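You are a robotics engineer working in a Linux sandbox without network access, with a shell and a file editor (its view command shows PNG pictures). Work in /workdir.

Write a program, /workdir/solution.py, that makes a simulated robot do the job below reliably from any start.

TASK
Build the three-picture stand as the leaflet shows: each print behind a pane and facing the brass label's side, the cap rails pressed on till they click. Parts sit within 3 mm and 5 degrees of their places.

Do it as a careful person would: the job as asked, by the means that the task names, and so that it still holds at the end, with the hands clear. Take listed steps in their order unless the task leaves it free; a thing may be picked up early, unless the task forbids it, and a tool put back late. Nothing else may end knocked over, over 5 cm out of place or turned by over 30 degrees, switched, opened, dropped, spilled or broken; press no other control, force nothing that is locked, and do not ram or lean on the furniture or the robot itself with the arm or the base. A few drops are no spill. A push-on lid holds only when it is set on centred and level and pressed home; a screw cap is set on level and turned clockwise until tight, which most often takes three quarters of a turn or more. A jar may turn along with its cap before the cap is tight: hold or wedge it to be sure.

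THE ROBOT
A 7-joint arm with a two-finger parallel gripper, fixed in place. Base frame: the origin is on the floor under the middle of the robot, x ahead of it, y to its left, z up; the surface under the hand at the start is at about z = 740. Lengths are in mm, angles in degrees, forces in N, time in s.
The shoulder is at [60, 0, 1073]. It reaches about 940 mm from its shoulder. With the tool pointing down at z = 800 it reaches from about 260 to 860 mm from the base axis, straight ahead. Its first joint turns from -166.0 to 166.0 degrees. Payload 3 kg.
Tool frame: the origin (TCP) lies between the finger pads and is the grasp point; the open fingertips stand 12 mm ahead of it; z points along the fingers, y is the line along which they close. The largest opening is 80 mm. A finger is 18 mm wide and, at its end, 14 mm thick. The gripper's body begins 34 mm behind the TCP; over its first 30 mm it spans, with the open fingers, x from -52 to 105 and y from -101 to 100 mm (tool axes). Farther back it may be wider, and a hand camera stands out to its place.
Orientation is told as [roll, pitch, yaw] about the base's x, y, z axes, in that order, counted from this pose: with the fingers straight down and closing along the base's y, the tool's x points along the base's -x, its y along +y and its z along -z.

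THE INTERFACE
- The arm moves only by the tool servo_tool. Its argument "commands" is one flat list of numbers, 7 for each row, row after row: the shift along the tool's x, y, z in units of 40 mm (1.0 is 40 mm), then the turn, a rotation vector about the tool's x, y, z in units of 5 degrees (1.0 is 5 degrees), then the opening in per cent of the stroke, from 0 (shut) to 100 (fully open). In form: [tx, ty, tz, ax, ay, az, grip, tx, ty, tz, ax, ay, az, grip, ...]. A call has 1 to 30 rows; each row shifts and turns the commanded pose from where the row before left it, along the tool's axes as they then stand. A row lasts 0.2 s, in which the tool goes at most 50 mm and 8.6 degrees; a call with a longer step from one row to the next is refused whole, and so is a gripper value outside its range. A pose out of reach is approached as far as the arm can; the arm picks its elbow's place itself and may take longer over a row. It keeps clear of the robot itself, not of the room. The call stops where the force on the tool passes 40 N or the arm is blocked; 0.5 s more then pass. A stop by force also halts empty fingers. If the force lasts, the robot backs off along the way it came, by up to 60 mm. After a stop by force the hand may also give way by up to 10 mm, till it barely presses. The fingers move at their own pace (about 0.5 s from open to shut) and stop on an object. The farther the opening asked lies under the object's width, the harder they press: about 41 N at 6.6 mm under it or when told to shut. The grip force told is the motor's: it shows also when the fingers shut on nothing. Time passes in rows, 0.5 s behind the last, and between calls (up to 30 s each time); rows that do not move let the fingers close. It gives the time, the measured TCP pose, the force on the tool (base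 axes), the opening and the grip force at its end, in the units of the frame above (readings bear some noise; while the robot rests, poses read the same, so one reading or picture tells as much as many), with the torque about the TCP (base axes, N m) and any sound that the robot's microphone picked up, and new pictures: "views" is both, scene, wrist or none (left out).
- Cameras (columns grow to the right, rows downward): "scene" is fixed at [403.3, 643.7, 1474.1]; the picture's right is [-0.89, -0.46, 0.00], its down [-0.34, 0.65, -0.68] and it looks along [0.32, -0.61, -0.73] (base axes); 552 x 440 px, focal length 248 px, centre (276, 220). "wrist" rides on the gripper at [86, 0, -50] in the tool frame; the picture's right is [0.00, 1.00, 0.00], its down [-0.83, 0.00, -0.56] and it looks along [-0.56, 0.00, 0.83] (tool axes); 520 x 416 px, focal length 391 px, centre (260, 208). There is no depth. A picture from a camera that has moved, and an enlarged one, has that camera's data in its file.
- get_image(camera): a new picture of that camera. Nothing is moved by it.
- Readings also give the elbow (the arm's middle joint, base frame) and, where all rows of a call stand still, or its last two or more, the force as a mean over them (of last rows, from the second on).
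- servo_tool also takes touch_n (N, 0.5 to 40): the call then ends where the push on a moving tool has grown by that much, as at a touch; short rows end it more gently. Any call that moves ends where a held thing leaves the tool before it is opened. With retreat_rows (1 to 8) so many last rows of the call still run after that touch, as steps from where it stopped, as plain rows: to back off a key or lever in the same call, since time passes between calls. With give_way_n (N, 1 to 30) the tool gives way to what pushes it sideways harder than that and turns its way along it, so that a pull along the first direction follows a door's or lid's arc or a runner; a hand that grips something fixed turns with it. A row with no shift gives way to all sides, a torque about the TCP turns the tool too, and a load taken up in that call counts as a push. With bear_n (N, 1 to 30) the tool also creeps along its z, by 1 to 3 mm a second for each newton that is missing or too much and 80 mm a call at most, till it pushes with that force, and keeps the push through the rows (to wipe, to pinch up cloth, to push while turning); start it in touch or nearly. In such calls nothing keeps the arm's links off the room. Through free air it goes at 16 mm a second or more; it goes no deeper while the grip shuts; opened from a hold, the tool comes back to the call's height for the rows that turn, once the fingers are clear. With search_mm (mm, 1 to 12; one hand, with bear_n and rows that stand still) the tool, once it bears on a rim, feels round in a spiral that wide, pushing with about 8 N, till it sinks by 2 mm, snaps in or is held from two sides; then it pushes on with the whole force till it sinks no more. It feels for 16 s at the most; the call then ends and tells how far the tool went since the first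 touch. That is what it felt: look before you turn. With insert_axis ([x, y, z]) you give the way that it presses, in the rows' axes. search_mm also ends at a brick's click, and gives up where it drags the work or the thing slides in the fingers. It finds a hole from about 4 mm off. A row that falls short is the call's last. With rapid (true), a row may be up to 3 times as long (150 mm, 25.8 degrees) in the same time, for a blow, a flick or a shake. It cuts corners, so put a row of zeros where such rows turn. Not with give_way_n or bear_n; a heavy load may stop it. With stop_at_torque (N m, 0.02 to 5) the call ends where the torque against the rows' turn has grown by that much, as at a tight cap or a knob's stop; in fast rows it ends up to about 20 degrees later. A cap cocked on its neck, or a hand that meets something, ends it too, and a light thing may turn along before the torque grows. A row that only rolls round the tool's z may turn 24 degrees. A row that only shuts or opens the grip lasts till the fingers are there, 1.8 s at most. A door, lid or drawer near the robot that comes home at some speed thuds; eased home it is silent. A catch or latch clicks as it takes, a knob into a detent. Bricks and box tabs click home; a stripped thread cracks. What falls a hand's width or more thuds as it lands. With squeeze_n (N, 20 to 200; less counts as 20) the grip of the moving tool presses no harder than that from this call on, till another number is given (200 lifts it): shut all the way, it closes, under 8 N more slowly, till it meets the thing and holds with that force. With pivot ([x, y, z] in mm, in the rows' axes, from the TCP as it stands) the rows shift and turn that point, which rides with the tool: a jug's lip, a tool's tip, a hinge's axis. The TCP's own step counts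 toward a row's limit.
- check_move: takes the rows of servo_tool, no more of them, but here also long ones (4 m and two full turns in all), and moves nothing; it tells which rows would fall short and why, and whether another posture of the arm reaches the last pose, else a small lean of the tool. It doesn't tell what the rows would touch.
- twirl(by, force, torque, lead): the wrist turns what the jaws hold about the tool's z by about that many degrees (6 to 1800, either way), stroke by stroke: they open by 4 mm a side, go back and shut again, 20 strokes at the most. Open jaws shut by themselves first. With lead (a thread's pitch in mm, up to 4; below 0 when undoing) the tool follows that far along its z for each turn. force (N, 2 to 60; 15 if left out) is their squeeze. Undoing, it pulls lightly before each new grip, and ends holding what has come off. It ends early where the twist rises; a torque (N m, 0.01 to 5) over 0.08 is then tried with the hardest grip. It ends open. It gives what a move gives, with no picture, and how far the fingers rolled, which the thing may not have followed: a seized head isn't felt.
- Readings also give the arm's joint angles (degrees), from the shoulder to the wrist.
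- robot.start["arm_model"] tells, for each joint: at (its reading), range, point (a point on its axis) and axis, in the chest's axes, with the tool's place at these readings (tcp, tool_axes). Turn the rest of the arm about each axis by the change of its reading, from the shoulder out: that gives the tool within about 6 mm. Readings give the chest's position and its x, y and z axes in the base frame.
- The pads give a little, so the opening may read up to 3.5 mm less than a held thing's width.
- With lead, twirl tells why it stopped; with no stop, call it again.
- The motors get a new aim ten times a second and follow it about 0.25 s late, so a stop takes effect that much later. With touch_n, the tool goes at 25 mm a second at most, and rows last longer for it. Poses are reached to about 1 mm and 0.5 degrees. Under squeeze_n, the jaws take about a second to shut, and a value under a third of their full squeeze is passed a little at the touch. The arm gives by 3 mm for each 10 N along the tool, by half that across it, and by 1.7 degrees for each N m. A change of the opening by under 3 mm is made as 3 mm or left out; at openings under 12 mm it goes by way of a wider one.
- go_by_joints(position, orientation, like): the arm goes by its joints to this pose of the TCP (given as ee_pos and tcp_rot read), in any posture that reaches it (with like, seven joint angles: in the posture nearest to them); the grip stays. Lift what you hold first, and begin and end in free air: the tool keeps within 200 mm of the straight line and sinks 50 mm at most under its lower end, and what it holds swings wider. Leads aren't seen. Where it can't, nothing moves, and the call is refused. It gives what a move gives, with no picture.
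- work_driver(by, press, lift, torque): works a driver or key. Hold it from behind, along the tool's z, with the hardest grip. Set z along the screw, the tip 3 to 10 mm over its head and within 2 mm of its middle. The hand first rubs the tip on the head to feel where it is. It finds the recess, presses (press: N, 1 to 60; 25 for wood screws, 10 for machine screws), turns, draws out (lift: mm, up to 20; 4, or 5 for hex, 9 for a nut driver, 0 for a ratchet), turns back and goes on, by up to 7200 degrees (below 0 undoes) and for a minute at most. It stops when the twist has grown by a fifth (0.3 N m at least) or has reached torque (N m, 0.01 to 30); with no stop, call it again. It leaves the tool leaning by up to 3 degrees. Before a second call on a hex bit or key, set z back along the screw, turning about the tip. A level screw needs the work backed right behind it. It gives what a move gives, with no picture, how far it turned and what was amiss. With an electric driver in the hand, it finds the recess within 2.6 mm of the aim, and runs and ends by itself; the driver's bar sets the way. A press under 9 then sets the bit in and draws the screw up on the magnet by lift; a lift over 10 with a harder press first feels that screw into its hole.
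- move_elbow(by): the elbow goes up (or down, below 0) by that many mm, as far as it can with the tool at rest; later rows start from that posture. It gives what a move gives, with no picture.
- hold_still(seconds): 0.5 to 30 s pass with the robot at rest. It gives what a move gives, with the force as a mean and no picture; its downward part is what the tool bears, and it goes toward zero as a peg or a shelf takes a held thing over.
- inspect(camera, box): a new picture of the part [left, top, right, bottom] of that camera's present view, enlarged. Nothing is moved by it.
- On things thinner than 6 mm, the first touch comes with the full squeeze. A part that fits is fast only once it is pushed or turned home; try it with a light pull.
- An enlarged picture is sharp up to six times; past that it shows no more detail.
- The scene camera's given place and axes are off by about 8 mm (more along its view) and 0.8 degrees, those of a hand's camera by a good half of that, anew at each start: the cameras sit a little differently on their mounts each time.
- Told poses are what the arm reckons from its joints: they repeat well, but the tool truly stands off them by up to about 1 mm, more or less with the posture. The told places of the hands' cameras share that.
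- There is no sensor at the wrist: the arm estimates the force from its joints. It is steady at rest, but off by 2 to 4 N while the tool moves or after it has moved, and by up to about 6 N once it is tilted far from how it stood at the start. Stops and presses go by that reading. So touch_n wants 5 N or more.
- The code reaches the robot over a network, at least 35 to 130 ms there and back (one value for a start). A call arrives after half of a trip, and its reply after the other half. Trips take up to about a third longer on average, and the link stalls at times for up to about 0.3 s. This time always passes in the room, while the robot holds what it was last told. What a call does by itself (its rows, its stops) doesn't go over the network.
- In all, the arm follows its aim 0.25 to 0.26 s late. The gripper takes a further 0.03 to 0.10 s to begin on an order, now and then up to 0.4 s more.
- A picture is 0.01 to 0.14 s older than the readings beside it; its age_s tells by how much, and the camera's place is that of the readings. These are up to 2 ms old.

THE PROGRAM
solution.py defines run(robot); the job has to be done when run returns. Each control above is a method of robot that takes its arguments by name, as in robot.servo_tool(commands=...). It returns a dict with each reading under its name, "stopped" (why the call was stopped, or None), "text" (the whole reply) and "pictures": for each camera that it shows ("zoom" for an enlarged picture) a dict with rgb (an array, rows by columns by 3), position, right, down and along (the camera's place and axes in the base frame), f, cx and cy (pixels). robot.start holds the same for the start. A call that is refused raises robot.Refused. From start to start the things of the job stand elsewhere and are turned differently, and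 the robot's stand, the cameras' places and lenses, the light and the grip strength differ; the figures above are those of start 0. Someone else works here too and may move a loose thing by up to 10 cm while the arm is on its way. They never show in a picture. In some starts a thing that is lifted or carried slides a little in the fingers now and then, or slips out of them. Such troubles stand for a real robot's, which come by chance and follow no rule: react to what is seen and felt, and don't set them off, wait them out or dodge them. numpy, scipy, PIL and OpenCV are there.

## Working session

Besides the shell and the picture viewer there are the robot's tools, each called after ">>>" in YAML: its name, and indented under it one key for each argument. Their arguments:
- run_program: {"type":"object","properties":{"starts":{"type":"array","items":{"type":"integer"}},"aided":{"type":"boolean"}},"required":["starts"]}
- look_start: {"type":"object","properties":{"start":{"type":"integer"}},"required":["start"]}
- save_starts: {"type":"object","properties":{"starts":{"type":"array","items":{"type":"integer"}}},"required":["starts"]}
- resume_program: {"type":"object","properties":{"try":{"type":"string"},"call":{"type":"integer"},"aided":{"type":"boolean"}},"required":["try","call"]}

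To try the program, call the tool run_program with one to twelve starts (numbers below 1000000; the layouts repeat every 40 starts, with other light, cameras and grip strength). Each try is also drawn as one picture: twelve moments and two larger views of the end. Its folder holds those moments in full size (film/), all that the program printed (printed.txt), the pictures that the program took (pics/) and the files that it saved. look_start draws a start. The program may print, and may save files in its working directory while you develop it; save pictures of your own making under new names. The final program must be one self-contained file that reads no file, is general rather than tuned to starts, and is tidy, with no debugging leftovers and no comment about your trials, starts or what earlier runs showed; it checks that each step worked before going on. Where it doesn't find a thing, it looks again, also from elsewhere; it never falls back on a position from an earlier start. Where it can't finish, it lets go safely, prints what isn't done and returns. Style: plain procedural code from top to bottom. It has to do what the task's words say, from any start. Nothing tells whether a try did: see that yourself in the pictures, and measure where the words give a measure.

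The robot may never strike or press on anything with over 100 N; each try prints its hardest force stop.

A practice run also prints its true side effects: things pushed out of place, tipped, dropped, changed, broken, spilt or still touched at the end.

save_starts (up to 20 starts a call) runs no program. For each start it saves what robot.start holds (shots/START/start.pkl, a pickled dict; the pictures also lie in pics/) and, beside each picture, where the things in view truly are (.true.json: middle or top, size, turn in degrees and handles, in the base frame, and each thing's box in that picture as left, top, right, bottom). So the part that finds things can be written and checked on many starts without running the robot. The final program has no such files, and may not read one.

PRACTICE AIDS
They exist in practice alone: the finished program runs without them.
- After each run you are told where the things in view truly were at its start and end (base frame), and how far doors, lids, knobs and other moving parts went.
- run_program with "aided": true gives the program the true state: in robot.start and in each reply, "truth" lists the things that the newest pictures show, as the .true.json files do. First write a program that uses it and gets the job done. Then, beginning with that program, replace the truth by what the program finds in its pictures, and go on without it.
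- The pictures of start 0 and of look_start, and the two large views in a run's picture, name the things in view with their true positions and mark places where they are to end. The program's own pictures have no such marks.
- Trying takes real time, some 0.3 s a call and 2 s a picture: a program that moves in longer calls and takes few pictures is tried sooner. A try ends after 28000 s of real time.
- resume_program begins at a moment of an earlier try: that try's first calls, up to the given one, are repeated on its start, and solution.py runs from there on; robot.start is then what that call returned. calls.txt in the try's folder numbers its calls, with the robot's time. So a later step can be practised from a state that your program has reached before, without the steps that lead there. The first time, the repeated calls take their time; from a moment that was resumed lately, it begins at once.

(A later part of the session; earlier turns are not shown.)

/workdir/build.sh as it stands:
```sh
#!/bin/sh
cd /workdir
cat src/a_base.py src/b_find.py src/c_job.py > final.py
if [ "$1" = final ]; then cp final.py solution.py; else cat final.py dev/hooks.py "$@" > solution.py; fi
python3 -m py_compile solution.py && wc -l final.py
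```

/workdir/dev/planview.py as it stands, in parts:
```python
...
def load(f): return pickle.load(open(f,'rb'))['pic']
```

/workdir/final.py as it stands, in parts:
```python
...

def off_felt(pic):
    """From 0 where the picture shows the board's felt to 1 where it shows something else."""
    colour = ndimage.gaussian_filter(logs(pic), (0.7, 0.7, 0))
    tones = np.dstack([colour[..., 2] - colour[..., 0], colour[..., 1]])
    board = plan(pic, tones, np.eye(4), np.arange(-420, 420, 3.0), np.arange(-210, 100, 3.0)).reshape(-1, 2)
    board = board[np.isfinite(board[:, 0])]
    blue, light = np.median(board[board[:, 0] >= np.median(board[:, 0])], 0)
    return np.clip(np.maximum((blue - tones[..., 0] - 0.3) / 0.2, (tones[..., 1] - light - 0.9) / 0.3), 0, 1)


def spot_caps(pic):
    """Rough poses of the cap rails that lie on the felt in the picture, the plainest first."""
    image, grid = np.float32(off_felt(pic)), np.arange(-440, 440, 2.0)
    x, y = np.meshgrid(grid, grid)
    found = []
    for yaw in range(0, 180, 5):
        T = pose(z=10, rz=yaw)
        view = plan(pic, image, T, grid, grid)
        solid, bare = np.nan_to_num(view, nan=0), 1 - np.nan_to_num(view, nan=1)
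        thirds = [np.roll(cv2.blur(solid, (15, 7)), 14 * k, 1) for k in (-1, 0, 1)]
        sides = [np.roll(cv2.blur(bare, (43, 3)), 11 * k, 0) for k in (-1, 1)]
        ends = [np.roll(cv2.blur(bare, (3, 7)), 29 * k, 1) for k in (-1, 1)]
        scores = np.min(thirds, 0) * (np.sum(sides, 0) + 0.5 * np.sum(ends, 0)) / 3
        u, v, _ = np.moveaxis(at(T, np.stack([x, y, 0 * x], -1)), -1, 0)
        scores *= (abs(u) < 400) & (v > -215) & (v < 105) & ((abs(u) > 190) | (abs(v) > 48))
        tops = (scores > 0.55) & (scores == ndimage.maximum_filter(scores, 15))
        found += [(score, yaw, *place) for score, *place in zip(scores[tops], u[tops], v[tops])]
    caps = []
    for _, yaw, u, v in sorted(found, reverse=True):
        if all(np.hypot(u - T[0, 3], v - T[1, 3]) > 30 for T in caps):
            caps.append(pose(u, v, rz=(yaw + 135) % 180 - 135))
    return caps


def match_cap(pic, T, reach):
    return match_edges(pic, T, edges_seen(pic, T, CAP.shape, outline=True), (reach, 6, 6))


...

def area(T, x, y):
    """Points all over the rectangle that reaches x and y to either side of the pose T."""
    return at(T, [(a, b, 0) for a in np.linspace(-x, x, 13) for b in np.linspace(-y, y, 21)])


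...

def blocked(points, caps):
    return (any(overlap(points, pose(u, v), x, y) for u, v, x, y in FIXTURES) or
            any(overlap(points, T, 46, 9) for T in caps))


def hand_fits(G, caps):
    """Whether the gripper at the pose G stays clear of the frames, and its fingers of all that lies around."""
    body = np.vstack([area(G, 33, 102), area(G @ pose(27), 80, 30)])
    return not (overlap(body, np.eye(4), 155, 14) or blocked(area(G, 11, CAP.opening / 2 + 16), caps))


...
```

>>> run_program:
  starts: [160,161,167,168,170,173,188,183,180,194,195,191]

```text
start 160: the program ran to its end; ended at 591 s after 368 calls; force stops 0; side effects: none; picture: runs/057_start160/film.png
truly, at the start (base frame, mm): grooved gilt frame middle [737.0, -180.0, 808.0], turned -90.0 degrees; red flower print middle [628.0, 350.0, 799.0], turned -90.0 degrees; acrylic pane middle [738.0, 460.0, 799.0], turned -90.0 degrees; grooved gilt frame middle [627.0, -180.0, 808.0], turned -90.0 degrees; blue flower print middle [518.0, 350.0, 799.0], turned -90.0 degrees; acrylic pane middle [628.0, 460.0, 799.0], turned -90.0 degrees; grooved gilt frame middle [517.0, -180.0, 808.0], turned -90.0 degrees; yellow flower print middle [738.0, 350.0, 799.0], turned -90.0 degrees; acrylic pane middle [518.0, 460.0, 799.0], turned -90.0 degrees; brass pillar middle [707.0, -290.0, 810.0], turned -90.0 degrees; brass pillar middle [607.0, -290.0, 810.0], turned -90.0 degrees; cap rail middle [528.0, 216.0, 756.0], turned 107.0 degrees; cap rail middle [539.0, 64.0, 756.0], turned 57.0 degrees; cap rail middle [532.0, -58.0, 756.0], turned -38.0 degrees
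truly, at the end (base frame, mm): grooved gilt frame middle [682.0, 188.0, 824.0], turned -90.0 degrees; red flower print middle [685.0, 187.0, 832.0], turned -90.0 degrees; acrylic pane middle [680.0, -17.0, 832.0], turned -90.0 degrees; grooved gilt frame middle [682.0, 85.0, 824.0], turned -90.0 degrees; blue flower print middle [685.0, 85.0, 832.0], turned -90.0 degrees; acrylic pane middle [680.0, 85.0, 832.0], turned -90.0 degrees; grooved gilt frame middle [682.0, -17.0, 824.0], turned -90.0 degrees; yellow flower print middle [685.0, -17.0, 832.0], turned -90.0 degrees; acrylic pane middle [680.0, 187.0, 832.0], turned -90.0 degrees; brass pillar middle [682.0, -85.0, 826.0], turned -90.0 degrees; brass pillar middle [682.0, 255.0, 826.0], turned -90.0 degrees; cap rail middle [682.0, 188.0, 883.0], turned 90.0 degrees; cap rail middle [682.0, 85.0, 883.0], turned 90.0 degrees; cap rail middle [682.0, -17.0, 883.0], turned 90.0 degrees; mantel job board middle [627.0, 85.0, 754.0], turned -90.0 degrees; walnut plinth middle [682.0, 85.0, 764.0], turned -90.0 degrees
The stand is built.
J [ -45  -15   -6   48  -45   14 -123] [ 49  70  49 157  11  69  79]

start 161: the program ran to its end; ended at 611 s after 367 calls; force stops 0; side effects: none; picture: runs/057_start161/film.png
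truly, at the start (base frame, mm): grooved gilt frame middle [719.0, 394.0, 808.0], turned -45.0 degrees; red flower print middle [268.0, 692.0, 799.0], turned -45.0 degrees; acrylic pane middle [268.0, 847.0, 799.0], turned -45.0 degrees; grooved gilt frame middle [641.0, 316.0, 808.0], turned -45.0 degrees; blue flower print middle [190.0, 614.0, 799.0], turned -45.0 degrees; acrylic pane middle [190.0, 770.0, 799.0], turned -45.0 degrees; grooved gilt frame middle [564.0, 238.0, 808.0], turned -45.0 degrees; yellow flower print middle [345.0, 770.0, 799.0], turned -45.0 degrees; acrylic pane middle [112.0, 692.0, 799.0], turned -45.0 degrees; brass pillar middle [776.0, 295.0, 810.0], turned -45.0 degrees; brass pillar middle [705.0, 224.0, 810.0], turned -45.0 degrees; cap rail middle [302.0, 528.0, 756.0], turned -41.0 degrees; cap rail middle [402.0, 408.0, 756.0], turned -141.0 degrees; cap rail middle [479.0, 351.0, 756.0], turned -43.0 degrees
truly, at the end (base frame, mm): grooved gilt frame middle [421.0, 615.0, 824.0], turned -45.0 degrees; red flower print middle [423.0, 617.0, 832.0], turned -45.0 degrees; acrylic pane middle [564.0, 469.0, 832.0], turned -45.0 degrees; grooved gilt frame middle [493.0, 543.0, 824.0], turned -45.0 degrees; blue flower print middle [495.0, 545.0, 832.0], turned -45.0 degrees; acrylic pane middle [492.0, 541.0, 832.0], turned -45.0 degrees; grooved gilt frame middle [565.0, 470.0, 824.0], turned -45.0 degrees; yellow flower print middle [567.0, 472.0, 832.0], turned -45.0 degrees; acrylic pane middle [419.0, 614.0, 832.0], turned -45.0 degrees; brass pillar middle [613.0, 422.0, 826.0], turned -45.0 degrees; brass pillar middle [373.0, 663.0, 826.0], turned -45.0 degrees; cap rail middle [421.0, 615.0, 883.0], turned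 -45.0 degrees; cap rail middle [493.0, 543.0, 883.0], turned -45.0 degrees; cap rail middle [565.0, 470.0, 883.0], turned -45.0 degrees; mantel job board middle [454.0, 504.0, 754.0], turned -45.0 degrees; walnut plinth middle [493.0, 543.0, 764.0], turned -45.0 degrees
The stand is built.
J [  17   -4  -42   42  -26    8 -134] [132  83  65 146  86  76  62]

start 167: the program ran to its end; ended at 574 s after 364 calls; force stops 0; side effects: none; picture: runs/057_start167/film.png
truly, at the start (base frame, mm): grooved gilt frame middle [648.0, 394.0, 808.0], turned -45.0 degrees; red flower print middle [197.0, 692.0, 799.0], turned -45.0 degrees; acrylic pane middle [197.0, 847.0, 799.0], turned -45.0 degrees; grooved gilt frame middle [571.0, 316.0, 808.0], turned -45.0 degrees; blue flower print middle [119.0, 614.0, 799.0], turned -45.0 degrees; acrylic pane middle [119.0, 770.0, 799.0], turned -45.0 degrees; grooved gilt frame middle [493.0, 238.0, 808.0], turned -45.0 degrees; yellow flower print middle [275.0, 770.0, 799.0], turned -45.0 degrees; acrylic pane middle [41.0, 692.0, 799.0], turned -45.0 degrees; brass pillar middle [705.0, 295.0, 810.0], turned -45.0 degrees; brass pillar middle [634.0, 224.0, 810.0], turned -45.0 degrees; cap rail middle [218.0, 533.0, 756.0], turned 84.0 degrees; cap rail middle [324.0, 421.0, 756.0], turned -125.0 degrees; cap rail middle [408.0, 351.0, 756.0], turned -43.0 degrees
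truly, at the end (base frame, mm): grooved gilt frame middle [350.0, 615.0, 824.0], turned -45.0 degrees; red flower print middle [352.0, 617.0, 832.0], turned -45.0 degrees; acrylic pane middle [493.0, 469.0, 832.0], turned -45.0 degrees; grooved gilt frame middle [423.0, 542.0, 824.0], turned -45.0 degrees; blue flower print middle [424.0, 544.0, 832.0], turned -45.0 degrees; acrylic pane middle [421.0, 541.0, 832.0], turned -45.0 degrees; grooved gilt frame middle [494.0, 471.0, 824.0], turned -45.0 degrees; yellow flower print middle [496.0, 473.0, 832.0], turned -45.0 degrees; acrylic pane middle [349.0, 613.0, 832.0], turned -45.0 degrees; brass pillar middle [543.0, 422.0, 826.0], turned -45.0 degrees; brass pillar middle [302.0, 663.0, 826.0], turned -45.0 degrees; cap rail middle [350.0, 615.0, 883.0], turned 135.0 degrees; cap rail middle [423.0, 542.0, 883.0], turned -45.0 degrees; cap rail middle [494.0, 471.0, 883.0], turned -45.0 degrees; mantel job board middle [383.0, 504.0, 754.0], turned -45.0 degrees; walnut plinth middle [422.0, 543.0, 764.0], turned -45.0 degrees
The stand is built.
J [   7  -15  -35   49  -43    5 -124] [132  78  53 157  62  71  82]

start 168: the program ran to its end; ended at 602 s after 373 calls; force stops 0; side effects: none; picture: runs/057_start168/film.png
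truly, at the start (base frame, mm): grooved gilt frame middle [648.0, 394.0, 808.0], turned -45.0 degrees; red flower print middle [197.0, 692.0, 799.0], turned -45.0 degrees; acrylic pane middle [197.0, 847.0, 799.0], turned -45.0 degrees; grooved gilt frame middle [571.0, 316.0, 808.0], turned -45.0 degrees; blue flower print middle [119.0, 614.0, 799.0], turned -45.0 degrees; acrylic pane middle [119.0, 770.0, 799.0], turned -45.0 degrees; grooved gilt frame middle [493.0, 238.0, 808.0], turned -45.0 degrees; yellow flower print middle [275.0, 770.0, 799.0], turned -45.0 degrees; acrylic pane middle [41.0, 692.0, 799.0], turned -45.0 degrees; brass pillar middle [705.0, 295.0, 810.0], turned -45.0 degrees; brass pillar middle [634.0, 224.0, 810.0], turned -45.0 degrees; cap rail middle [231.0, 528.0, 756.0], turned -41.0 degrees; cap rail middle [320.0, 440.0, 756.0], turned -48.0 degrees; cap rail middle [408.0, 351.0, 756.0], turned -43.0 degrees; mantel job board middle [383.0, 503.0, 754.0], turned -45.0 degrees; walnut plinth middle [422.0, 542.0, 764.0], turned -45.0 degrees
truly, at the end (base frame, mm): grooved gilt frame middle [350.0, 615.0, 824.0], turned -45.0 degrees; red flower print middle [352.0, 617.0, 832.0], turned -45.0 degrees; acrylic pane middle [493.0, 469.0, 832.0], turned -45.0 degrees; grooved gilt frame middle [422.0, 543.0, 824.0], turned -45.0 degrees; blue flower print middle [424.0, 544.0, 832.0], turned -45.0 degrees; acrylic pane middle [421.0, 541.0, 832.0], turned -45.0 degrees; grooved gilt frame middle [495.0, 470.0, 824.0], turned -45.0 degrees; yellow flower print middle [497.0, 472.0, 832.0], turned -45.0 degrees; acrylic pane middle [348.0, 614.0, 832.0], turned -45.0 degrees; brass pillar middle [543.0, 422.0, 826.0],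 turned -45.0 degrees; brass pillar middle [302.0, 663.0, 826.0], turned -45.0 degrees; cap rail middle [350.0, 615.0, 883.0], turned -45.0 degrees; cap rail middle [422.0, 543.0, 883.0], turned -45.0 degrees; cap rail middle [495.0, 470.0, 883.0], turned -45.0 degrees; mantel job board middle [383.0, 504.0, 754.0], turned -45.0 degrees; walnut plinth middle [422.0, 543.0, 764.0], turned -45.0 degrees
The stand is built.
J [  30  -15  -39   49  -30    6 -126] [134  77  51 158  66  71  72]

start 170: the program ran to its end; ended at 594 s after 369 calls; force stops 0; side effects: none; picture: runs/057_start170/film.png
truly, at the start (base frame, mm): grooved gilt frame middle [613.0, 358.0, 808.0], turned -45.0 degrees; red flower print middle [161.0, 656.0, 799.0], turned -45.0 degrees; acrylic pane middle [161.0, 812.0, 799.0], turned -45.0 degrees; grooved gilt frame middle [535.0, 281.0, 808.0], turned -45.0 degrees; blue flower print middle [84.0, 579.0, 799.0], turned -45.0 degrees; acrylic pane middle [84.0, 734.0, 799.0], turned -45.0 degrees; grooved gilt frame middle [458.0, 203.0, 808.0], turned -45.0 degrees; yellow flower print middle [239.0, 734.0, 799.0], turned -45.0 degrees; acrylic pane middle [6.0, 656.0, 799.0], turned -45.0 degrees; brass pillar middle [670.0, 260.0, 810.0], turned -45.0 degrees; brass pillar middle [599.0, 189.0, 810.0], turned -45.0 degrees; cap rail middle [196.0, 493.0, 756.0], turned -41.0 degrees; cap rail middle [284.0, 404.0, 756.0], turned -48.0 degrees; cap rail middle [361.0, 322.0, 756.0], turned 15.0 degrees; mantel job board middle [348.0, 468.0, 754.0], turned -45.0 degrees; walnut plinth middle [387.0, 507.0, 764.0], turned -45.0 degrees
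truly, at the end (base frame, mm): grooved gilt frame middle [315.0, 580.0, 824.0], turned -45.0 degrees; red flower print middle [316.0, 581.0, 832.0], turned -45.0 degrees; acrylic pane middle [458.0, 433.0, 832.0], turned -45.0 degrees; grooved gilt frame middle [387.0, 507.0, 824.0], turned -45.0 degrees; blue flower print middle [389.0, 509.0, 832.0], turned -45.0 degrees; acrylic pane middle [385.0, 506.0, 832.0], turned -45.0 degrees; grooved gilt frame middle [459.0, 435.0, 824.0], turned -45.0 degrees; yellow flower print middle [461.0, 437.0, 832.0], turned -45.0 degrees; acrylic pane middle [313.0, 578.0, 832.0], turned -45.0 degrees; brass pillar middle [507.0, 387.0, 826.0], turned -45.0 degrees; brass pillar middle [267.0, 627.0, 826.0], turned -45.0 degrees; cap rail middle [315.0, 580.0, 883.0], turned -45.0 degrees; cap rail middle [387.0, 507.0, 883.0], turned -45.0 degrees; cap rail middle [459.0, 435.0, 883.0], turned 135.0 degrees; mantel job board middle [348.0, 468.0, 754.0], turned -45.0 degrees; walnut plinth middle [387.0, 507.0, 764.0], turned -45.0 degrees
The stand is built.
J [  18  -24  -16   52  -36   10 -123] [110  68  42 166  13  65  76]
t83 frame lower 10.21
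t88 frame lower 13.21
t334 sheet lower 19.29
t338 sheet lower 19.09
t342 sheet lower 18.89
t344 sheet lower 18.89
t346 sheet lower 19.19
t348 sheet lower 19.19
t350 sheet lower 19.29

start 173: the program ran to its end; ended at 557 s after 343 calls; force stops 0; side effects: none; picture: runs/057_start173/film.png
truly, at the start (base frame, mm): grooved gilt frame middle [719.0, 323.0, 808.0], turned -45.0 degrees; red flower print middle [268.0, 621.0, 799.0], turned -45.0 degrees; acrylic pane middle [268.0, 777.0, 799.0], turned -45.0 degrees; grooved gilt frame middle [641.0, 245.0, 808.0], turned -45.0 degrees; blue flower print middle [190.0, 543.0, 799.0], turned -45.0 degrees; acrylic pane middle [190.0, 699.0, 799.0], turned -45.0 degrees; grooved gilt frame middle [564.0, 168.0, 808.0], turned -45.0 degrees; yellow flower print middle [345.0, 699.0, 799.0], turned -45.0 degrees; acrylic pane middle [112.0, 621.0, 799.0], turned -45.0 degrees; brass pillar middle [776.0, 224.0, 810.0], turned -45.0 degrees; brass pillar middle [705.0, 153.0, 810.0], turned -45.0 degrees; cap rail middle [286.0, 465.0, 756.0], turned -28.0 degrees; cap rail middle [410.0, 363.0, 756.0], turned 135.0 degrees; cap rail middle [479.0, 281.0, 756.0], turned -43.0 degrees
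truly, at the end (base frame, mm): grooved gilt frame middle [421.0, 544.0, 824.0], turned -45.0 degrees; red flower print middle [423.0, 546.0, 832.0], turned -45.0 degrees; acrylic pane middle [564.0, 398.0, 832.0], turned -45.0 degrees; grooved gilt frame middle [493.0, 471.0, 824.0], turned -45.0 degrees; blue flower print middle [495.0, 473.0, 832.0], turned -45.0 degrees; acrylic pane middle [492.0, 470.0, 832.0], turned -45.0 degrees; grooved gilt frame middle [565.0, 399.0, 824.0], turned -45.0 degrees; yellow flower print middle [567.0, 401.0, 832.0], turned -45.0 degrees; acrylic pane middle [420.0, 543.0, 832.0], turned -45.0 degrees; brass pillar middle [613.0, 351.0, 826.0], turned -45.0 degrees; brass pillar middle [373.0, 592.0, 826.0], turned -45.0 degrees; cap rail middle [421.0, 544.0, 883.0], turned -45.0 degrees; cap rail middle [493.0, 471.0, 883.0], turned 135.0 degrees; cap rail middle [565.0, 399.0, 883.0], turned -45.0 degrees; mantel job board middle [454.0, 433.0, 754.0], turned -45.0 degrees; walnut plinth middle [493.0, 472.0, 764.0], turned -45.0 degrees
The stand is built.
J [  -2   -8  -25   54  -47   17 -131] [ 97  66  49 149  19  72  73]

start 188: the program ran to its end; ended at 540 s after 338 calls; force stops 0; side effects: none; picture: runs/057_start188/film.png
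truly, at the start (base frame, mm): grooved gilt frame middle [684.0, 359.0, 808.0], turned -45.0 degrees; red flower print middle [232.0, 656.0, 799.0], turned -45.0 degrees; acrylic pane middle [232.0, 812.0, 799.0], turned -45.0 degrees; grooved gilt frame middle [606.0, 281.0, 808.0], turned -45.0 degrees; blue flower print middle [154.0, 579.0, 799.0], turned -45.0 degrees; acrylic pane middle [154.0, 734.0, 799.0], turned -45.0 degrees; grooved gilt frame middle [528.0, 203.0, 808.0], turned -45.0 degrees; yellow flower print middle [310.0, 734.0, 799.0], turned -45.0 degrees; acrylic pane middle [77.0, 656.0, 799.0], turned -45.0 degrees; brass pillar middle [740.0, 260.0, 810.0], turned -45.0 degrees; brass pillar middle [670.0, 189.0, 810.0], turned -45.0 degrees; cap rail middle [267.0, 493.0, 756.0], turned -41.0 degrees; cap rail middle [344.0, 414.0, 756.0], turned 29.0 degrees; cap rail middle [443.0, 316.0, 756.0], turned -43.0 degrees; mantel job board middle [419.0, 468.0, 754.0], turned -45.0 degrees; walnut plinth middle [457.0, 507.0, 764.0], turned -45.0 degrees
truly, at the end (base frame, mm): grooved gilt frame middle [386.0, 579.0, 824.0], turned -45.0 degrees; red flower print middle [387.0, 581.0, 832.0], turned -45.0 degrees; acrylic pane middle [528.0, 433.0, 832.0], turned -45.0 degrees; grooved gilt frame middle [458.0, 508.0, 824.0], turned -45.0 degrees; blue flower print middle [459.0, 510.0, 832.0], turned -45.0 degrees; acrylic pane middle [456.0, 506.0, 832.0], turned -45.0 degrees; grooved gilt frame middle [530.0, 435.0, 824.0], turned -45.0 degrees; yellow flower print middle [531.0, 437.0, 832.0], turned -45.0 degrees; acrylic pane middle [384.0, 578.0, 832.0], turned -45.0 degrees; brass pillar middle [578.0, 387.0, 826.0], turned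 -45.0 degrees; brass pillar middle [337.0, 627.0, 826.0], turned -45.0 degrees; cap rail middle [386.0, 579.0, 883.0], turned -45.0 degrees; cap rail middle [458.0, 508.0, 883.0], turned 135.0 degrees; cap rail middle [530.0, 435.0, 883.0], turned -45.0 degrees; mantel job board middle [419.0, 468.0, 754.0], turned -45.0 degrees; walnut plinth middle [458.0, 507.0, 764.0], turned -45.0 degrees
The stand is built.
J [   9  -11  -16   52  -42   16 -128] [103  71  42 154  18  71  76]

start 183: the program ran to its end; ended at 597 s after 380 calls; force stops 1, the hardest at 40 N; side effects: none; picture: runs/057_start183/film.png
truly, at the start (base frame, mm): grooved gilt frame middle [719.0, 394.0, 808.0], turned -45.0 degrees; red flower print middle [268.0, 692.0, 799.0], turned -45.0 degrees; acrylic pane middle [268.0, 847.0, 799.0], turned -45.0 degrees; grooved gilt frame middle [641.0, 316.0, 808.0], turned -45.0 degrees; blue flower print middle [190.0, 614.0, 799.0], turned -45.0 degrees; acrylic pane middle [190.0, 770.0, 799.0], turned -45.0 degrees; grooved gilt frame middle [564.0, 238.0, 808.0], turned -45.0 degrees; yellow flower print middle [345.0, 770.0, 799.0], turned -45.0 degrees; acrylic pane middle [112.0, 692.0, 799.0], turned -45.0 degrees; brass pillar middle [776.0, 295.0, 810.0], turned -45.0 degrees; brass pillar middle [705.0, 224.0, 810.0], turned -45.0 degrees; cap rail middle [302.0, 528.0, 756.0], turned -41.0 degrees; cap rail middle [412.0, 436.0, 756.0], turned 22.0 degrees; cap rail middle [503.0, 351.0, 756.0], turned -176.0 degrees
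truly, at the end (base frame, mm): grooved gilt frame middle [421.0, 615.0, 824.0], turned -45.0 degrees; red flower print middle [423.0, 616.0, 832.0], turned -45.0 degrees; acrylic pane middle [563.0, 470.0, 832.0], turned -45.0 degrees; grooved gilt frame middle [493.0, 543.0, 824.0], turned -45.0 degrees; blue flower print middle [495.0, 544.0, 832.0], turned -45.0 degrees; acrylic pane middle [491.0, 541.0, 832.0], turned -45.0 degrees; grooved gilt frame middle [565.0, 471.0, 824.0], turned -45.0 degrees; yellow flower print middle [567.0, 473.0, 832.0], turned -45.0 degrees; acrylic pane middle [419.0, 613.0, 832.0], turned -45.0 degrees; brass pillar middle [613.0, 422.0, 826.0], turned -45.0 degrees; brass pillar middle [372.0, 663.0, 826.0], turned -45.0 degrees; cap rail middle [421.0, 615.0, 883.0], turned -45.0 degrees; cap rail middle [493.0, 543.0, 883.0], turned 135.0 degrees; cap rail middle [565.0, 471.0, 883.0], turned -45.0 degrees; mantel job board middle [454.0, 504.0, 754.0], turned -45.0 degrees; walnut plinth middle [493.0, 543.0, 764.0], turned -45.0 degrees
The stand is built.
J [   8   -4  -34   40  -45    8 -133] [124  85  66 146  78  77  77]
t497 frame ['heard: snap', 'stopped in row 10: the force on the tool passed its limit at']

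start 180: the program ran to its end; ended at 579 s after 362 calls; force stops 0; side effects: none; picture: runs/057_start180/film.png
truly, at the start (base frame, mm): grooved gilt frame middle [648.0, 394.0, 808.0], turned -45.0 degrees; red flower print middle [197.0, 692.0, 799.0], turned -45.0 degrees; acrylic pane middle [197.0, 847.0, 799.0], turned -45.0 degrees; grooved gilt frame middle [571.0, 316.0, 808.0], turned -45.0 degrees; blue flower print middle [119.0, 614.0, 799.0], turned -45.0 degrees; acrylic pane middle [119.0, 770.0, 799.0], turned -45.0 degrees; grooved gilt frame middle [493.0, 238.0, 808.0], turned -45.0 degrees; yellow flower print middle [275.0, 770.0, 799.0], turned -45.0 degrees; acrylic pane middle [41.0, 692.0, 799.0], turned -45.0 degrees; brass pillar middle [705.0, 295.0, 810.0], turned -45.0 degrees; brass pillar middle [634.0, 224.0, 810.0], turned -45.0 degrees; cap rail middle [231.0, 528.0, 756.0], turned -41.0 degrees; cap rail middle [320.0, 440.0, 756.0], turned -48.0 degrees; cap rail middle [396.0, 351.0, 756.0], turned 49.0 degrees
truly, at the end (base frame, mm): grooved gilt frame middle [350.0, 615.0, 824.0], turned -45.0 degrees; red flower print middle [351.0, 617.0, 832.0], turned -45.0 degrees; acrylic pane middle [494.0, 469.0, 832.0], turned -45.0 degrees; grooved gilt frame middle [422.0, 543.0, 824.0], turned -45.0 degrees; blue flower print middle [424.0, 544.0, 832.0], turned -45.0 degrees; acrylic pane middle [421.0, 541.0, 832.0], turned -45.0 degrees; grooved gilt frame middle [495.0, 471.0, 824.0], turned -45.0 degrees; yellow flower print middle [497.0, 473.0, 832.0], turned -45.0 degrees; acrylic pane middle [348.0, 614.0, 832.0], turned -45.0 degrees; brass pillar middle [542.0, 422.0, 826.0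], turned -45.0 degrees; brass pillar middle [302.0, 663.0, 826.0], turned -45.0 degrees; cap rail middle [350.0, 615.0, 883.0], turned -45.0 degrees; cap rail middle [422.0, 543.0, 883.0], turned -45.0 degrees; cap rail middle [495.0, 471.0, 883.0], turned 135.0 degrees; mantel job board middle [383.0, 504.0, 754.0], turned -45.0 degrees; walnut plinth middle [422.0, 543.0, 764.0], turned -45.0 degrees
The stand is built.
J [   6  -15  -34   49  -44    7 -120] [131  76  52 157  57  72  83]
t147 sheet lower 6.59
t344 sheet lower 21.16
t347 sheet lower 41.16
t350 sheet lower 21.36

start 194: the program ran to its end; ended at 555 s after 355 calls; force stops 0; side effects: none; picture: runs/057_start194/film.png
truly, at the start (base frame, mm): grooved gilt frame middle [684.0, 358.0, 808.0], turned -45.0 degrees; red flower print middle [232.0, 656.0, 799.0], turned -45.0 degrees; acrylic pane middle [232.0, 812.0, 799.0], turned -45.0 degrees; grooved gilt frame middle [606.0, 281.0, 808.0], turned -45.0 degrees; blue flower print middle [154.0, 579.0, 799.0], turned -45.0 degrees; acrylic pane middle [154.0, 734.0, 799.0], turned -45.0 degrees; grooved gilt frame middle [528.0, 203.0, 808.0], turned -45.0 degrees; yellow flower print middle [310.0, 734.0, 799.0], turned -45.0 degrees; acrylic pane middle [77.0, 656.0, 799.0], turned -45.0 degrees; brass pillar middle [740.0, 260.0, 810.0], turned -45.0 degrees; brass pillar middle [670.0, 189.0, 810.0], turned -45.0 degrees; cap rail middle [267.0, 493.0, 756.0], turned -41.0 degrees; cap rail middle [355.0, 404.0, 756.0], turned -48.0 degrees; cap rail middle [443.0, 316.0, 756.0], turned -43.0 degrees; mantel job board middle [419.0, 468.0, 754.0], turned -45.0 degrees; walnut plinth middle [458.0, 507.0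, 764.0], turned -45.0 degrees
truly, at the end (base frame, mm): grooved gilt frame middle [385.0, 579.0, 824.0], turned -45.0 degrees; red flower print middle [387.0, 581.0, 832.0], turned -45.0 degrees; acrylic pane middle [529.0, 433.0, 832.0], turned -45.0 degrees; grooved gilt frame middle [458.0, 507.0, 824.0], turned -45.0 degrees; blue flower print middle [459.0, 509.0, 832.0], turned -45.0 degrees; acrylic pane middle [456.0, 506.0, 832.0], turned -45.0 degrees; grooved gilt frame middle [530.0, 435.0, 824.0], turned -45.0 degrees; yellow flower print middle [532.0, 436.0, 832.0], turned -45.0 degrees; acrylic pane middle [384.0, 578.0, 832.0], turned -45.0 degrees; brass pillar middle [578.0, 387.0, 826.0], turned -45.0 degrees; brass pillar middle [338.0, 627.0, 826.0], turned -45.0 degrees; cap rail middle [385.0, 579.0, 883.0], turned -45.0 degrees; cap rail middle [458.0, 507.0, 883.0], turned -45.0 degrees; cap rail middle [530.0, 435.0, 883.0], turned -45.0 degrees; mantel job board middle [419.0, 468.0, 754.0], turned -45.0 degrees; walnut plinth middle [458.0, 507.0, 764.0], turned -45.0 degrees
The stand is built.
J [  22  -12  -21   52  -33   16 -127] [111  73  47 154  28  70  68]
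t112 frame lower 9.69
t115 frame lower 13.49

start 195: the program ran to its end; ended at 602 s after 372 calls; force stops 0; side effects: none; picture: runs/057_start195/film.png
truly, at the start (base frame, mm): grooved gilt frame middle [719.0, 394.0, 808.0], turned -45.0 degrees; red flower print middle [268.0, 692.0, 799.0], turned -45.0 degrees; acrylic pane middle [268.0, 847.0, 799.0], turned -45.0 degrees; grooved gilt frame middle [641.0, 316.0, 808.0], turned -45.0 degrees; blue flower print middle [190.0, 614.0, 799.0], turned -45.0 degrees; acrylic pane middle [190.0, 770.0, 799.0], turned -45.0 degrees; grooved gilt frame middle [564.0, 238.0, 808.0], turned -45.0 degrees; yellow flower print middle [345.0, 770.0, 799.0], turned -45.0 degrees; acrylic pane middle [112.0, 692.0, 799.0], turned -45.0 degrees; brass pillar middle [776.0, 295.0, 810.0], turned -45.0 degrees; brass pillar middle [705.0, 224.0, 810.0], turned -45.0 degrees; cap rail middle [302.0, 528.0, 756.0], turned -41.0 degrees; cap rail middle [408.0, 421.0, 756.0], turned -93.0 degrees; cap rail middle [479.0, 351.0, 756.0], turned -43.0 degrees; mantel job board middle [454.0, 503.0, 754.0], turned -45.0 degrees; walnut plinth middle [493.0, 542.0, 764.0], turned -45.0 degrees
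truly, at the end (base frame, mm): grooved gilt frame middle [421.0, 615.0, 824.0], turned -45.0 degrees; red flower print middle [422.0, 617.0, 832.0], turned -45.0 degrees; acrylic pane middle [563.0, 470.0, 832.0], turned -45.0 degrees; grooved gilt frame middle [493.0, 543.0, 824.0], turned -45.0 degrees; blue flower print middle [494.0, 545.0, 832.0], turned -45.0 degrees; acrylic pane middle [491.0, 541.0, 832.0], turned -45.0 degrees; grooved gilt frame middle [565.0, 471.0, 824.0], turned -45.0 degrees; yellow flower print middle [567.0, 472.0, 832.0], turned -45.0 degrees; acrylic pane middle [419.0, 614.0, 832.0], turned -45.0 degrees; brass pillar middle [613.0, 422.0, 826.0], turned -45.0 degrees; brass pillar middle [373.0, 663.0, 826.0], turned -45.0 degrees; cap rail middle [421.0, 615.0, 883.0], turned -45.0 degrees; cap rail middle [493.0, 543.0, 883.0], turned -45.0 degrees; cap rail middle [565.0, 471.0, 883.0], turned -45.0 degrees; mantel job board middle [454.0, 504.0, 754.0], turned -45.0 degrees; walnut plinth middle [493.0, 543.0, 764.0], turned -45.0 degrees
The stand is built.
J [  21   -4  -37   40  -30   12 -134] [126  81  59 146  82  76  66]
t176 sheet lower 92.31
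t182 sheet lower 93.11
t488 frame lower 7.81
t491 frame lower 8.31

start 191: the program ran to its end; ended at 606 s after 373 calls; force stops 0; side effects: none; picture: runs/057_start191/film.png
truly, at the start (base frame, mm): grooved gilt frame middle [648.0, 394.0, 808.0], turned -45.0 degrees; red flower print middle [197.0, 692.0, 799.0], turned -45.0 degrees; acrylic pane middle [197.0, 847.0, 799.0], turned -45.0 degrees; grooved gilt frame middle [571.0, 316.0, 808.0], turned -45.0 degrees; blue flower print middle [119.0, 614.0, 799.0], turned -45.0 degrees; acrylic pane middle [119.0, 770.0, 799.0], turned -45.0 degrees; grooved gilt frame middle [493.0, 238.0, 808.0], turned -45.0 degrees; yellow flower print middle [275.0, 770.0, 799.0], turned -45.0 degrees; acrylic pane middle [41.0, 692.0, 799.0], turned -45.0 degrees; brass pillar middle [705.0, 295.0, 810.0], turned -45.0 degrees; brass pillar middle [634.0, 224.0, 810.0], turned -45.0 degrees; cap rail middle [231.0, 528.0, 756.0], turned -41.0 degrees; cap rail middle [320.0, 440.0, 756.0], turned -48.0 degrees; cap rail middle [408.0, 351.0, 756.0], turned -43.0 degrees
truly, at the end (base frame, mm): grooved gilt frame middle [350.0, 615.0, 824.0], turned -45.0 degrees; red flower print middle [352.0, 616.0, 832.0], turned -45.0 degrees; acrylic pane middle [493.0, 469.0, 832.0], turned -45.0 degrees; grooved gilt frame middle [422.0, 543.0, 824.0], turned -45.0 degrees; blue flower print middle [424.0, 544.0, 832.0], turned -45.0 degrees; acrylic pane middle [421.0, 542.0, 832.0], turned -45.0 degrees; grooved gilt frame middle [494.0, 471.0, 824.0], turned -45.0 degrees; yellow flower print middle [496.0, 472.0, 832.0], turned -45.0 degrees; acrylic pane middle [348.0, 614.0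, 832.0], turned -45.0 degrees; brass pillar middle [542.0, 422.0, 826.0], turned -45.0 degrees; brass pillar middle [302.0, 663.0, 826.0], turned -45.0 degrees; cap rail middle [350.0, 615.0, 883.0], turned -45.0 degrees; cap rail middle [422.0, 543.0, 883.0], turned -45.0 degrees; cap rail middle [494.0, 471.0, 883.0], turned -45.0 degrees; mantel job board middle [383.0, 504.0, 754.0], turned -45.0 degrees; walnut plinth middle [422.0, 543.0, 764.0], turned -45.0 degrees
The stand is built.
J [   8  -15  -35   49  -43    3 -124] [132  78  53 158  62  71  81]
t440 frame push_clear None
t497 frame lower 6.31
t501 frame lower 7.21
```

```bash
cd /workdir; grep -n -B3 -A16 "take pane \[-37[0-9.]*  *55" runs/057_start170/log.txt | cut -c1-200; echo; grep -h -A3 "take p[a-z]* \[-[23][0-9.]*  *55\. *[789][0-9]" runs/057_*/log.txt | grep lower | cut -c1-170; grep -B12 -A10 push_clear runs/057_start191/log.txt | cut -c1-190
```

```text
71-[309 #193]    slide_in_sheet pane -55 0 -> None 
72-[309 #193] >> slide_in_sheet pane 55 102
73-[315 #197]    match_edges [-375.   55.    0.    0.    0.    0.] -> ([-375.4   56.6    0.     0.     0.     0. ], 0.64) 
74:[325 #201]    take pane [-375.4   55.    77.8   -0.    15.     0. ] -> True tool [-375.3   54.6  101.1    0.2   15.     0.1] F [-2.6  1.4 -0.3] w 1.5
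75-[334 #207]    lower [-375.  -165.    77.8   -0.    15.     0. ] 65 -> 19.29 tool [-374.3 -164.4   97.1    0.2   15.     0.1] F [-2.4  1.7  3. ] w 1.5
76-[338 #210]    lower [-375.  -170.    77.8   -0.    15.     0. ] 40 -> 19.09 tool [-375.5 -169.8   96.9    0.2   15.     0.1] F [ 0.9 -0.1  1.4] w 1.5
77-[342 #214]    lower [-375.  -165.    77.8   -0.    15.     0. ] 24 -> 18.89 tool [-374.6 -165.3   96.7    0.2   15.     0.1] F [-0.1  0.4  0.2] w 1.5
78-[344 #216]    lower [-375.  -165.7   77.8   -0.    15.     0. ] 24 -> 18.89 tool [-374.7 -165.5   96.7    0.2   15.     0.1] F [ 1.3 -0.3  3.2] w 1.5
79-[346 #218]    lower [-375.  -164.3   77.8   -0.    15.     0. ] 24 -> 19.19 tool [-375.2 -164.3   97.     0.2   15.     0.1] F [1.4 0.7 1.6] w 1.5
80-[348 #220]    lower [-376.3 -165.    77.8   -0.    15.     0. ] 24 -> 19.19 tool [-376.1 -164.8   97.     0.2   15.     0.1] F [-0.7  1.8 -0.2] w 1.5
81-[350 #222]    lower [-373.7 -165.    77.8   -0.    15.     0. ] 24 -> 19.29 tool [-373.6 -164.9   97.1    0.2   15.     0.1] F [2.  3.2 2. ] w 1.5
82-[355 #225]    lower [-375.  -166.4   77.8   -0.    15.     0. ] 24 -> -0.91 tool [-374.6 -166.4   76.9    0.2   15.     0.1] F [0.7 0.3 1.4] w 1.5
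83-[355 #225]    seat pane [-375.  -165.    77.8   -0.    15.     0. ] 20 -> True 
84-[357 #227]    bring_nearer pane -375.35 55 -> True 
85-[362 #231]    match_edges [-375. -165.    0.    0.    0.    0.] -> ([-374.8 -168.7    0.     0.     0.    -0.4], 0.60) 
86-[371 #235]    take pane [-374.8 -165.    70.    -0.     0.     0. ] -> True tool [-374.6 -164.8   95.4   -0.1    0.1    0.1] F [-0.2  1.8 -0.2] w 1.5
87-[382 #238]    lower [102.   -2.2 151.   -0.    0.    0. ] 90.00 -> -3.39 tool [102.2  -2.4 147.6   0.1  -0.2   0.3] F [1.1 2.  1.5] w 1.5
88-[382 #238]    seat pane [102.   -2.2 151.   -0.    0.    0. ] 45.00 -> True 
89-[388 #243]    feel_down [102.   0. 147.  -0.   0.  -0.] 12 -> -0.59 tool [101.8   0.  146.4   0.1  -0.2   0.3] F [1.1 0.3 0.6] w 0.0
90-[389 #244]    check_height pane 102 133 -> None 

[231 #143]    lower [102.    2.2 103.   -0.    0.    0. ] 138.00 -> 0.31 tool [101.5   3.  103.3  -0.1   0.    0.1] F [-1.4  0.7  0.9] w 1.6
[330 #200]    lower [-375.  -165.    77.8   -0.    15.     0. ] 65 -> -1.21 tool [-375.9 -165.    76.6    0.2   14.8   -0. ] F [ 0.7 -0.6  7.3] w 1.6
[223 #136]    lower [-265.  -165.    80.5   -0.    20.     0. ] 65 -> -0.76 tool [-265.3 -164.4   79.7   -0.    19.9    0. ] F [ 0.9 -0.1  0.4] w 1.4
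[361 #215]    lower [-348. -165.   92.   -0.   55.    0.] 65 -> -1.00 tool [-348.2 -164.7   91.     0.4   55.1    0.5] F [ 0.8 -0.4  0.2] w 1.4
[212 #139]    lower [-265. -165.   75.   -0.   10.   -0.] 65 -> -0.27 tool [-263.9 -165.3   74.8   -0.     9.9   -0.1] F [0.7 0.1 1.4] w 1.6
[340 #215]    lower [-366. -165.   83.   -0.   40.    0.] 65 -> -0.15 tool [-366.7 -165.4   82.9    0.2   40.     0. ] F [ 2.  -0.9  1.5] w 1.6
[226 #145]    lower [-265. -165.   75.   -0.   10.   -0.] 65 -> 0.51 tool [-265.4 -164.7   75.6   -0.1    9.9    0. ] F [ 2.8 -1.1  1.2] w 1.5
[356 #218]    lower [-366. -165.   83.   -0.   40.    0.] 65 -> -0.87 tool [-365.6 -165.1   82.2    0.1   39.8    0.1] F [3.2 2.2 3.5] w 1.5
[230 #143]    lower [102.    2.2 103.   -0.    0.    0. ] 138.00 -> 0.01 tool [101.7   2.6 103.    0.1  -0.2   0.1] F [-0.8  0.2  5.3] w 1.5
[334 #207]    lower [-375.  -165.    77.8   -0.    15.     0. ] 65 -> 19.29 tool [-374.3 -164.4   97.1    0.2   15.     0.1] F [-2.4  1.7  3. ] w 1.5
[338 #210]    lower [-375.  -170.    77.8   -0.    15.     0. ] 40 -> 19.09 tool [-375.5 -169.8   96.9    0.2   15.     0.1] F [ 0.9 -0.1  1.4] w 1.5
[342 #214]    lower [-375.  -165.    77.8   -0.    15.     0. ] 24 -> 18.89 tool [-374.6 -165.3   96.7    0.2   15.     0.1] F [-0.1  0.4  0.2] w 1.5
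[224 #138]    lower [102.    2.2 103.   -0.    0.    0. ] 138.00 -> 1.08 tool [102.4   2.7 104.1   0.1  -0.3   0.1] F [0.9 1.9 5.3] w 1.5
[328 #202]    lower [-375. -165.   75.   -0.   10.   -0.] 65 -> -0.07 tool [-374.3 -164.3   75.    -0.     9.9   -0. ] F [1.6 1.6 2.5] w 1.5
[214 #137]    lower [-265. -165.   75.   -0.   10.   -0.] 65 -> 0.44 tool [-265.1 -165.1   75.5   -0.3   10.1   -0. ] F [1.7 1.4 1.1] w 1.4
[344 #215]    lower [-366. -165.   83.   -0.   40.    0.] 65 -> 21.16 tool [-365.3 -164.1  104.2   -0.    40.1    0.1] F [-0.1  0.4  3.9] w 1.4
[347 #218]    lower [-366. -170.   83.   -0.   40.    0.] 41.16 -> 41.16 tool [-366.7 -170.2  124.2    0.1   40.1    0.2] F [-0.6 -0.2  2.7] w 1.4
[350 #220]    lower [-366. -165.   83.   -0.   40.    0.] 45.16 -> 21.36 tool [-365.8 -164.6  104.4    0.1   40.1    0.1] F [-0.4  2.3  3.3] w 1.4
[225 #151]    lower [-265.  -165.    80.5   -0.    20.     0. ] 65 -> -0.24 tool [-264.5 -164.8   80.2   -0.1   19.8    0. ] F [ 2.2 -1.3  0.4] w 1.5
[357 #232]    lower [-348. -165.   92.   -0.   55.    0.] 65 -> 0.43 tool [-348.5 -164.7   92.4   -0.4   55.1   -0.1] F [ 1.1  0.4 -0.4] w 1.5
[213 #135]    lower [102.    2.2 103.   -0.    0.    0. ] 138.00 -> -0.79 tool [102.    2.4 102.2  -0.1   0.1   0. ] F [-2.5  0.6  1.7] w 1.5
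[311 #196]    lower [-375. -165.   83.   -0.   25.    0.] 65 -> -0.04 tool [-374.9 -165.5   83.    -0.    24.8   -0.1] F [-0.6 -0.9  0.3] w 1.5
[215 #135]    lower [-265. -165.   75.   -0.   10.   -0.] 65 -> 0.07 tool [-264.6 -165.2   75.1   -0.1   10.1    0. ] F [-0.1 -1.7  1.6] w 1.6
[341 #207]    lower [-366. -165.   83.   -0.   40.    0.] 65 -> -0.62 tool [-365.7 -165.4   82.4    0.3   40.2    0.3] F [-0.5 -0.1  1.8] w 1.6
[223 #144]    lower [102.    2.2 103.   -0.    0.    0. ] 138.00 -> -0.61 tool [101.7   2.7 102.4  -0.    0.1   0. ] F [0.1 0.4 2.3] w 1.4
[326 #208]    lower [-375. -165.   83.   -0.   25.    0.] 65 -> 0.54 tool [-375.5 -165.    83.6    0.1   25.1    0.1] F [ 0.1 -0.3  1.5] w 1.4
[221 #138]    lower [-265.  -165.    80.5   -0.    20.     0. ] 65 -> -0.46 tool [-264.8 -164.9   80.    -0.1   19.8   -0.1] F [0.6 0.2 1.7] w 1.5
[352 #210]    lower [-348. -165.   92.   -0.   55.    0.] 65 -> 0.10 tool [-348.5 -165.4   92.1   -0.    55.1   -0.1] F [ 0.4 -1.5  0.9] w 1.5
[419 #258]    match_edges [-265.6  -53.1    0.     0.     0.    -5. ] -> ([-260.4  -54.7    0.     0.     0.    -3.8], 0.36) 
[419 #258]    match_edges [-267.5   49.2    0.     0.     0.   -10. ] -> ([-269.5   45.1    0.     0.     0.    -1.4], 0.22) 
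[419 #258]    match_edges [ 113.  -144.7    0.     0.     0.     5. ] -> ([ 105.  -146.4    0.     0.     0.     2.5], 0.23) 
[419 #258]    match_edges [-227.3   34.6    0.     0.     0.   -35. ] -> ([-222.1   28.8    0.     0.     0.   -28.2], 0.15) 
[419 #258]    match_edges [-295.4   62.8    0.     0.     0.   -35. ] -> ([-294.5   52.3    0.     0.     0.   -31.1], 0.23) 
[424 #261]    match_edges [   0.  -145.3    0.     0.     0.    -2.5] -> ([  -4.3 -141.4    0.     0.     0.    -2.8], 0.03) 
[428 #265]    match_edges [ -48.9 -100.1    0.     0.     0.    -5. ] -> ([-50.7 -99.6   0.    0.    0.   -6.8], 0.70) 
[428 #265]    match_edges [-264. -166.    0.    0.    0.    0.] -> ([-260.5 -166.     0.     0.     0.    -1.7], 0.47) 
[428 #265]    match_edges [-274.7   54.5    0.     0.     0.   -10. ] -> ([-270.1   57.1    0.     0.     0.   -15.8], 0.20) 
[428 #265]    match_edges [ 113.  -144.7    0.     0.     0.     5. ] -> ([ 123.2 -145.3    0.     0.     0.     2. ], 0.23) 
[428 #265]    match_edges [-252. -214.    0.    0.    0.    0.] -> ([-261.4 -219.8    0.     0.     0.     0.8], 0.32) 
[428 #265]    match_edges [-228.9   35.8    0.     0.     0.   -35. ] -> ([-223.2   36.5    0.     0.     0.   -27.6], 0.21) 
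[440 #269]    push_clear [-50.7 -99.6   0.    0.    0.   -6.8] () -> None tool [ -55.4 -132.2   50.7   -0.    12.3  -89.8] F [-0.1 -1.3  0. ] w 0.0
[445 #273]    match_edges [ -54. -148.    0.    0.    0.    0.] -> ([ -56.3 -149.9    0.     0.     0.     0.2], 0.68) 
[445 #273]    match_edges [-263.6  -53.2    0.     0.     0.    -5. ] -> ([-259.7  -53.8    0.     0.     0.    -5.6], 0.38) 
[445 #273]    match_edges [-273.1   52.2    0.     0.     0.   -10. ] -> ([-271.4   57.8    0.     0.     0.   -16.2], 0.20) 
[445 #273]    match_edges [-227.3   34.6    0.     0.     0.   -35. ] -> ([-220.8   35.3    0.     0.     0.   -27.7], 0.19) 
[445 #273]    match_edges [ 113.  -144.7    0.     0.     0.     5. ] -> ([ 115.2 -145.8    0.     0.     0.     1.6], 0.21) 
[450 #276]    match_edges [ -56.3 -149.9    0.     0.     0.     0.2] -> ([ -55.5 -149.7    0.     0.     0.    -0.2], 0.53) 
[457 #281]    take cap rail [ -55.5 -149.7   14.    -0.     0.    -0.2] -> True tool [ -55.1 -150.    38.2   -0.     0.1   -0.1] F [-0.6 -2.  -0.6] w 17.4
[464 #284]    lower [  0.   0. 140.  -0.   0.   0.] 53 -> 0.21 tool [ -0.2  -0.1 140.2   0.1   0.1  -0.2] F [-0.2 -1.9  1.3] w 17.4
[464 #285]       !! ['heard: snap']
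[467 #285]    press_home -> True tool [  0.3   3.1 138.9   0.2   0.2  -0.1] F [-1.5 -3.9  3.8] w 17.4
```

```bash
cd /workdir; python3 - <<'EOF'
p='src/c_job.py'; s=open(p).read()
blk=s[s.index('def area(T, x, y):'):s.index('def hand_fits(')]
s=s.replace(blk,''); open(p,'w').write(s)
blk=blk.replace('''def blocked(points, caps):
''','''def blocked(points, caps):
    """Whether any of the points lies on the plinth, a holder or one of the cap rails."""
''')
p='src/b_find.py'; s=open(p).read()
s=s.replace('def off_felt(pic):', blk+'def off_felt(pic):')
s=s.replace("        if all(np.hypot(u - T[0, 3], v - T[1, 3]) > 30 for T in caps):","        if not blocked([[u, v, 0]], []) and all(np.hypot(u - T[0, 3], v - T[1, 3]) > 30 for T in caps):")
s=s.replace(" & (v < 105) & ((abs(u) > 190) | (abs(v) > 48))"," & (v < 105)")
open(p,'w').write(s)
EOF
./build.sh; python3 - <<'EOF'
import glob,pickle,re
import numpy as np
exec(open('/workdir/final.py').read())
acc=[];rej=[]
for f in sorted(glob.glob('/workdir/runs/057_start*/d0*_frame.pkl')):
    n=int(f.split('/d')[-1][:3])
    if n<15: continue
    d=pickle.load(open(f,'rb')); pic=d['pic']
    if pic['pose'][2,3]<200: continue
    for T in spot_caps(pic):
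        T2,sc=match_cap(pic,T,8)
        (acc if sc>0.47 else rej).append((round(float(sc),2),f.split('/')[-2][-3:],n,T2[:2,3].round().tolist()))
print(len(acc),sorted(acc)[:6]); print(len(rej),sorted(rej)[-8:])
print([a for a in acc if abs(a[3][0])>200 or a[3][1]>-80])
EOF
```

```text
800 final.py
41 [(0.59, '183', 25, [141.0, -129.0]), (0.61, '160', 24, [143.0, -150.0]), (0.61, '167', 21, [-137.0, -151.0]), (0.61, '195', 23, [26.0, -145.0]), (0.63, '160', 22, [22.0, -143.0]), (0.63, '170', 24, [113.0, -148.0])]
74 [(0.4, '183', 21, [18.0, -133.0]), (0.4, '188', 20, [-228.0, 56.0]), (0.43, '167', 23, [106.0, -146.0]), (0.43, '168', 23, [107.0, -146.0]), (0.44, '173', 22, [110.0, -145.0]), (0.45, '161', 23, [108.0, -146.0]), (0.45, '188', 22, [109.0, -146.0]), (0.46, '167', 21, [16.0, -155.0])]
[]
```

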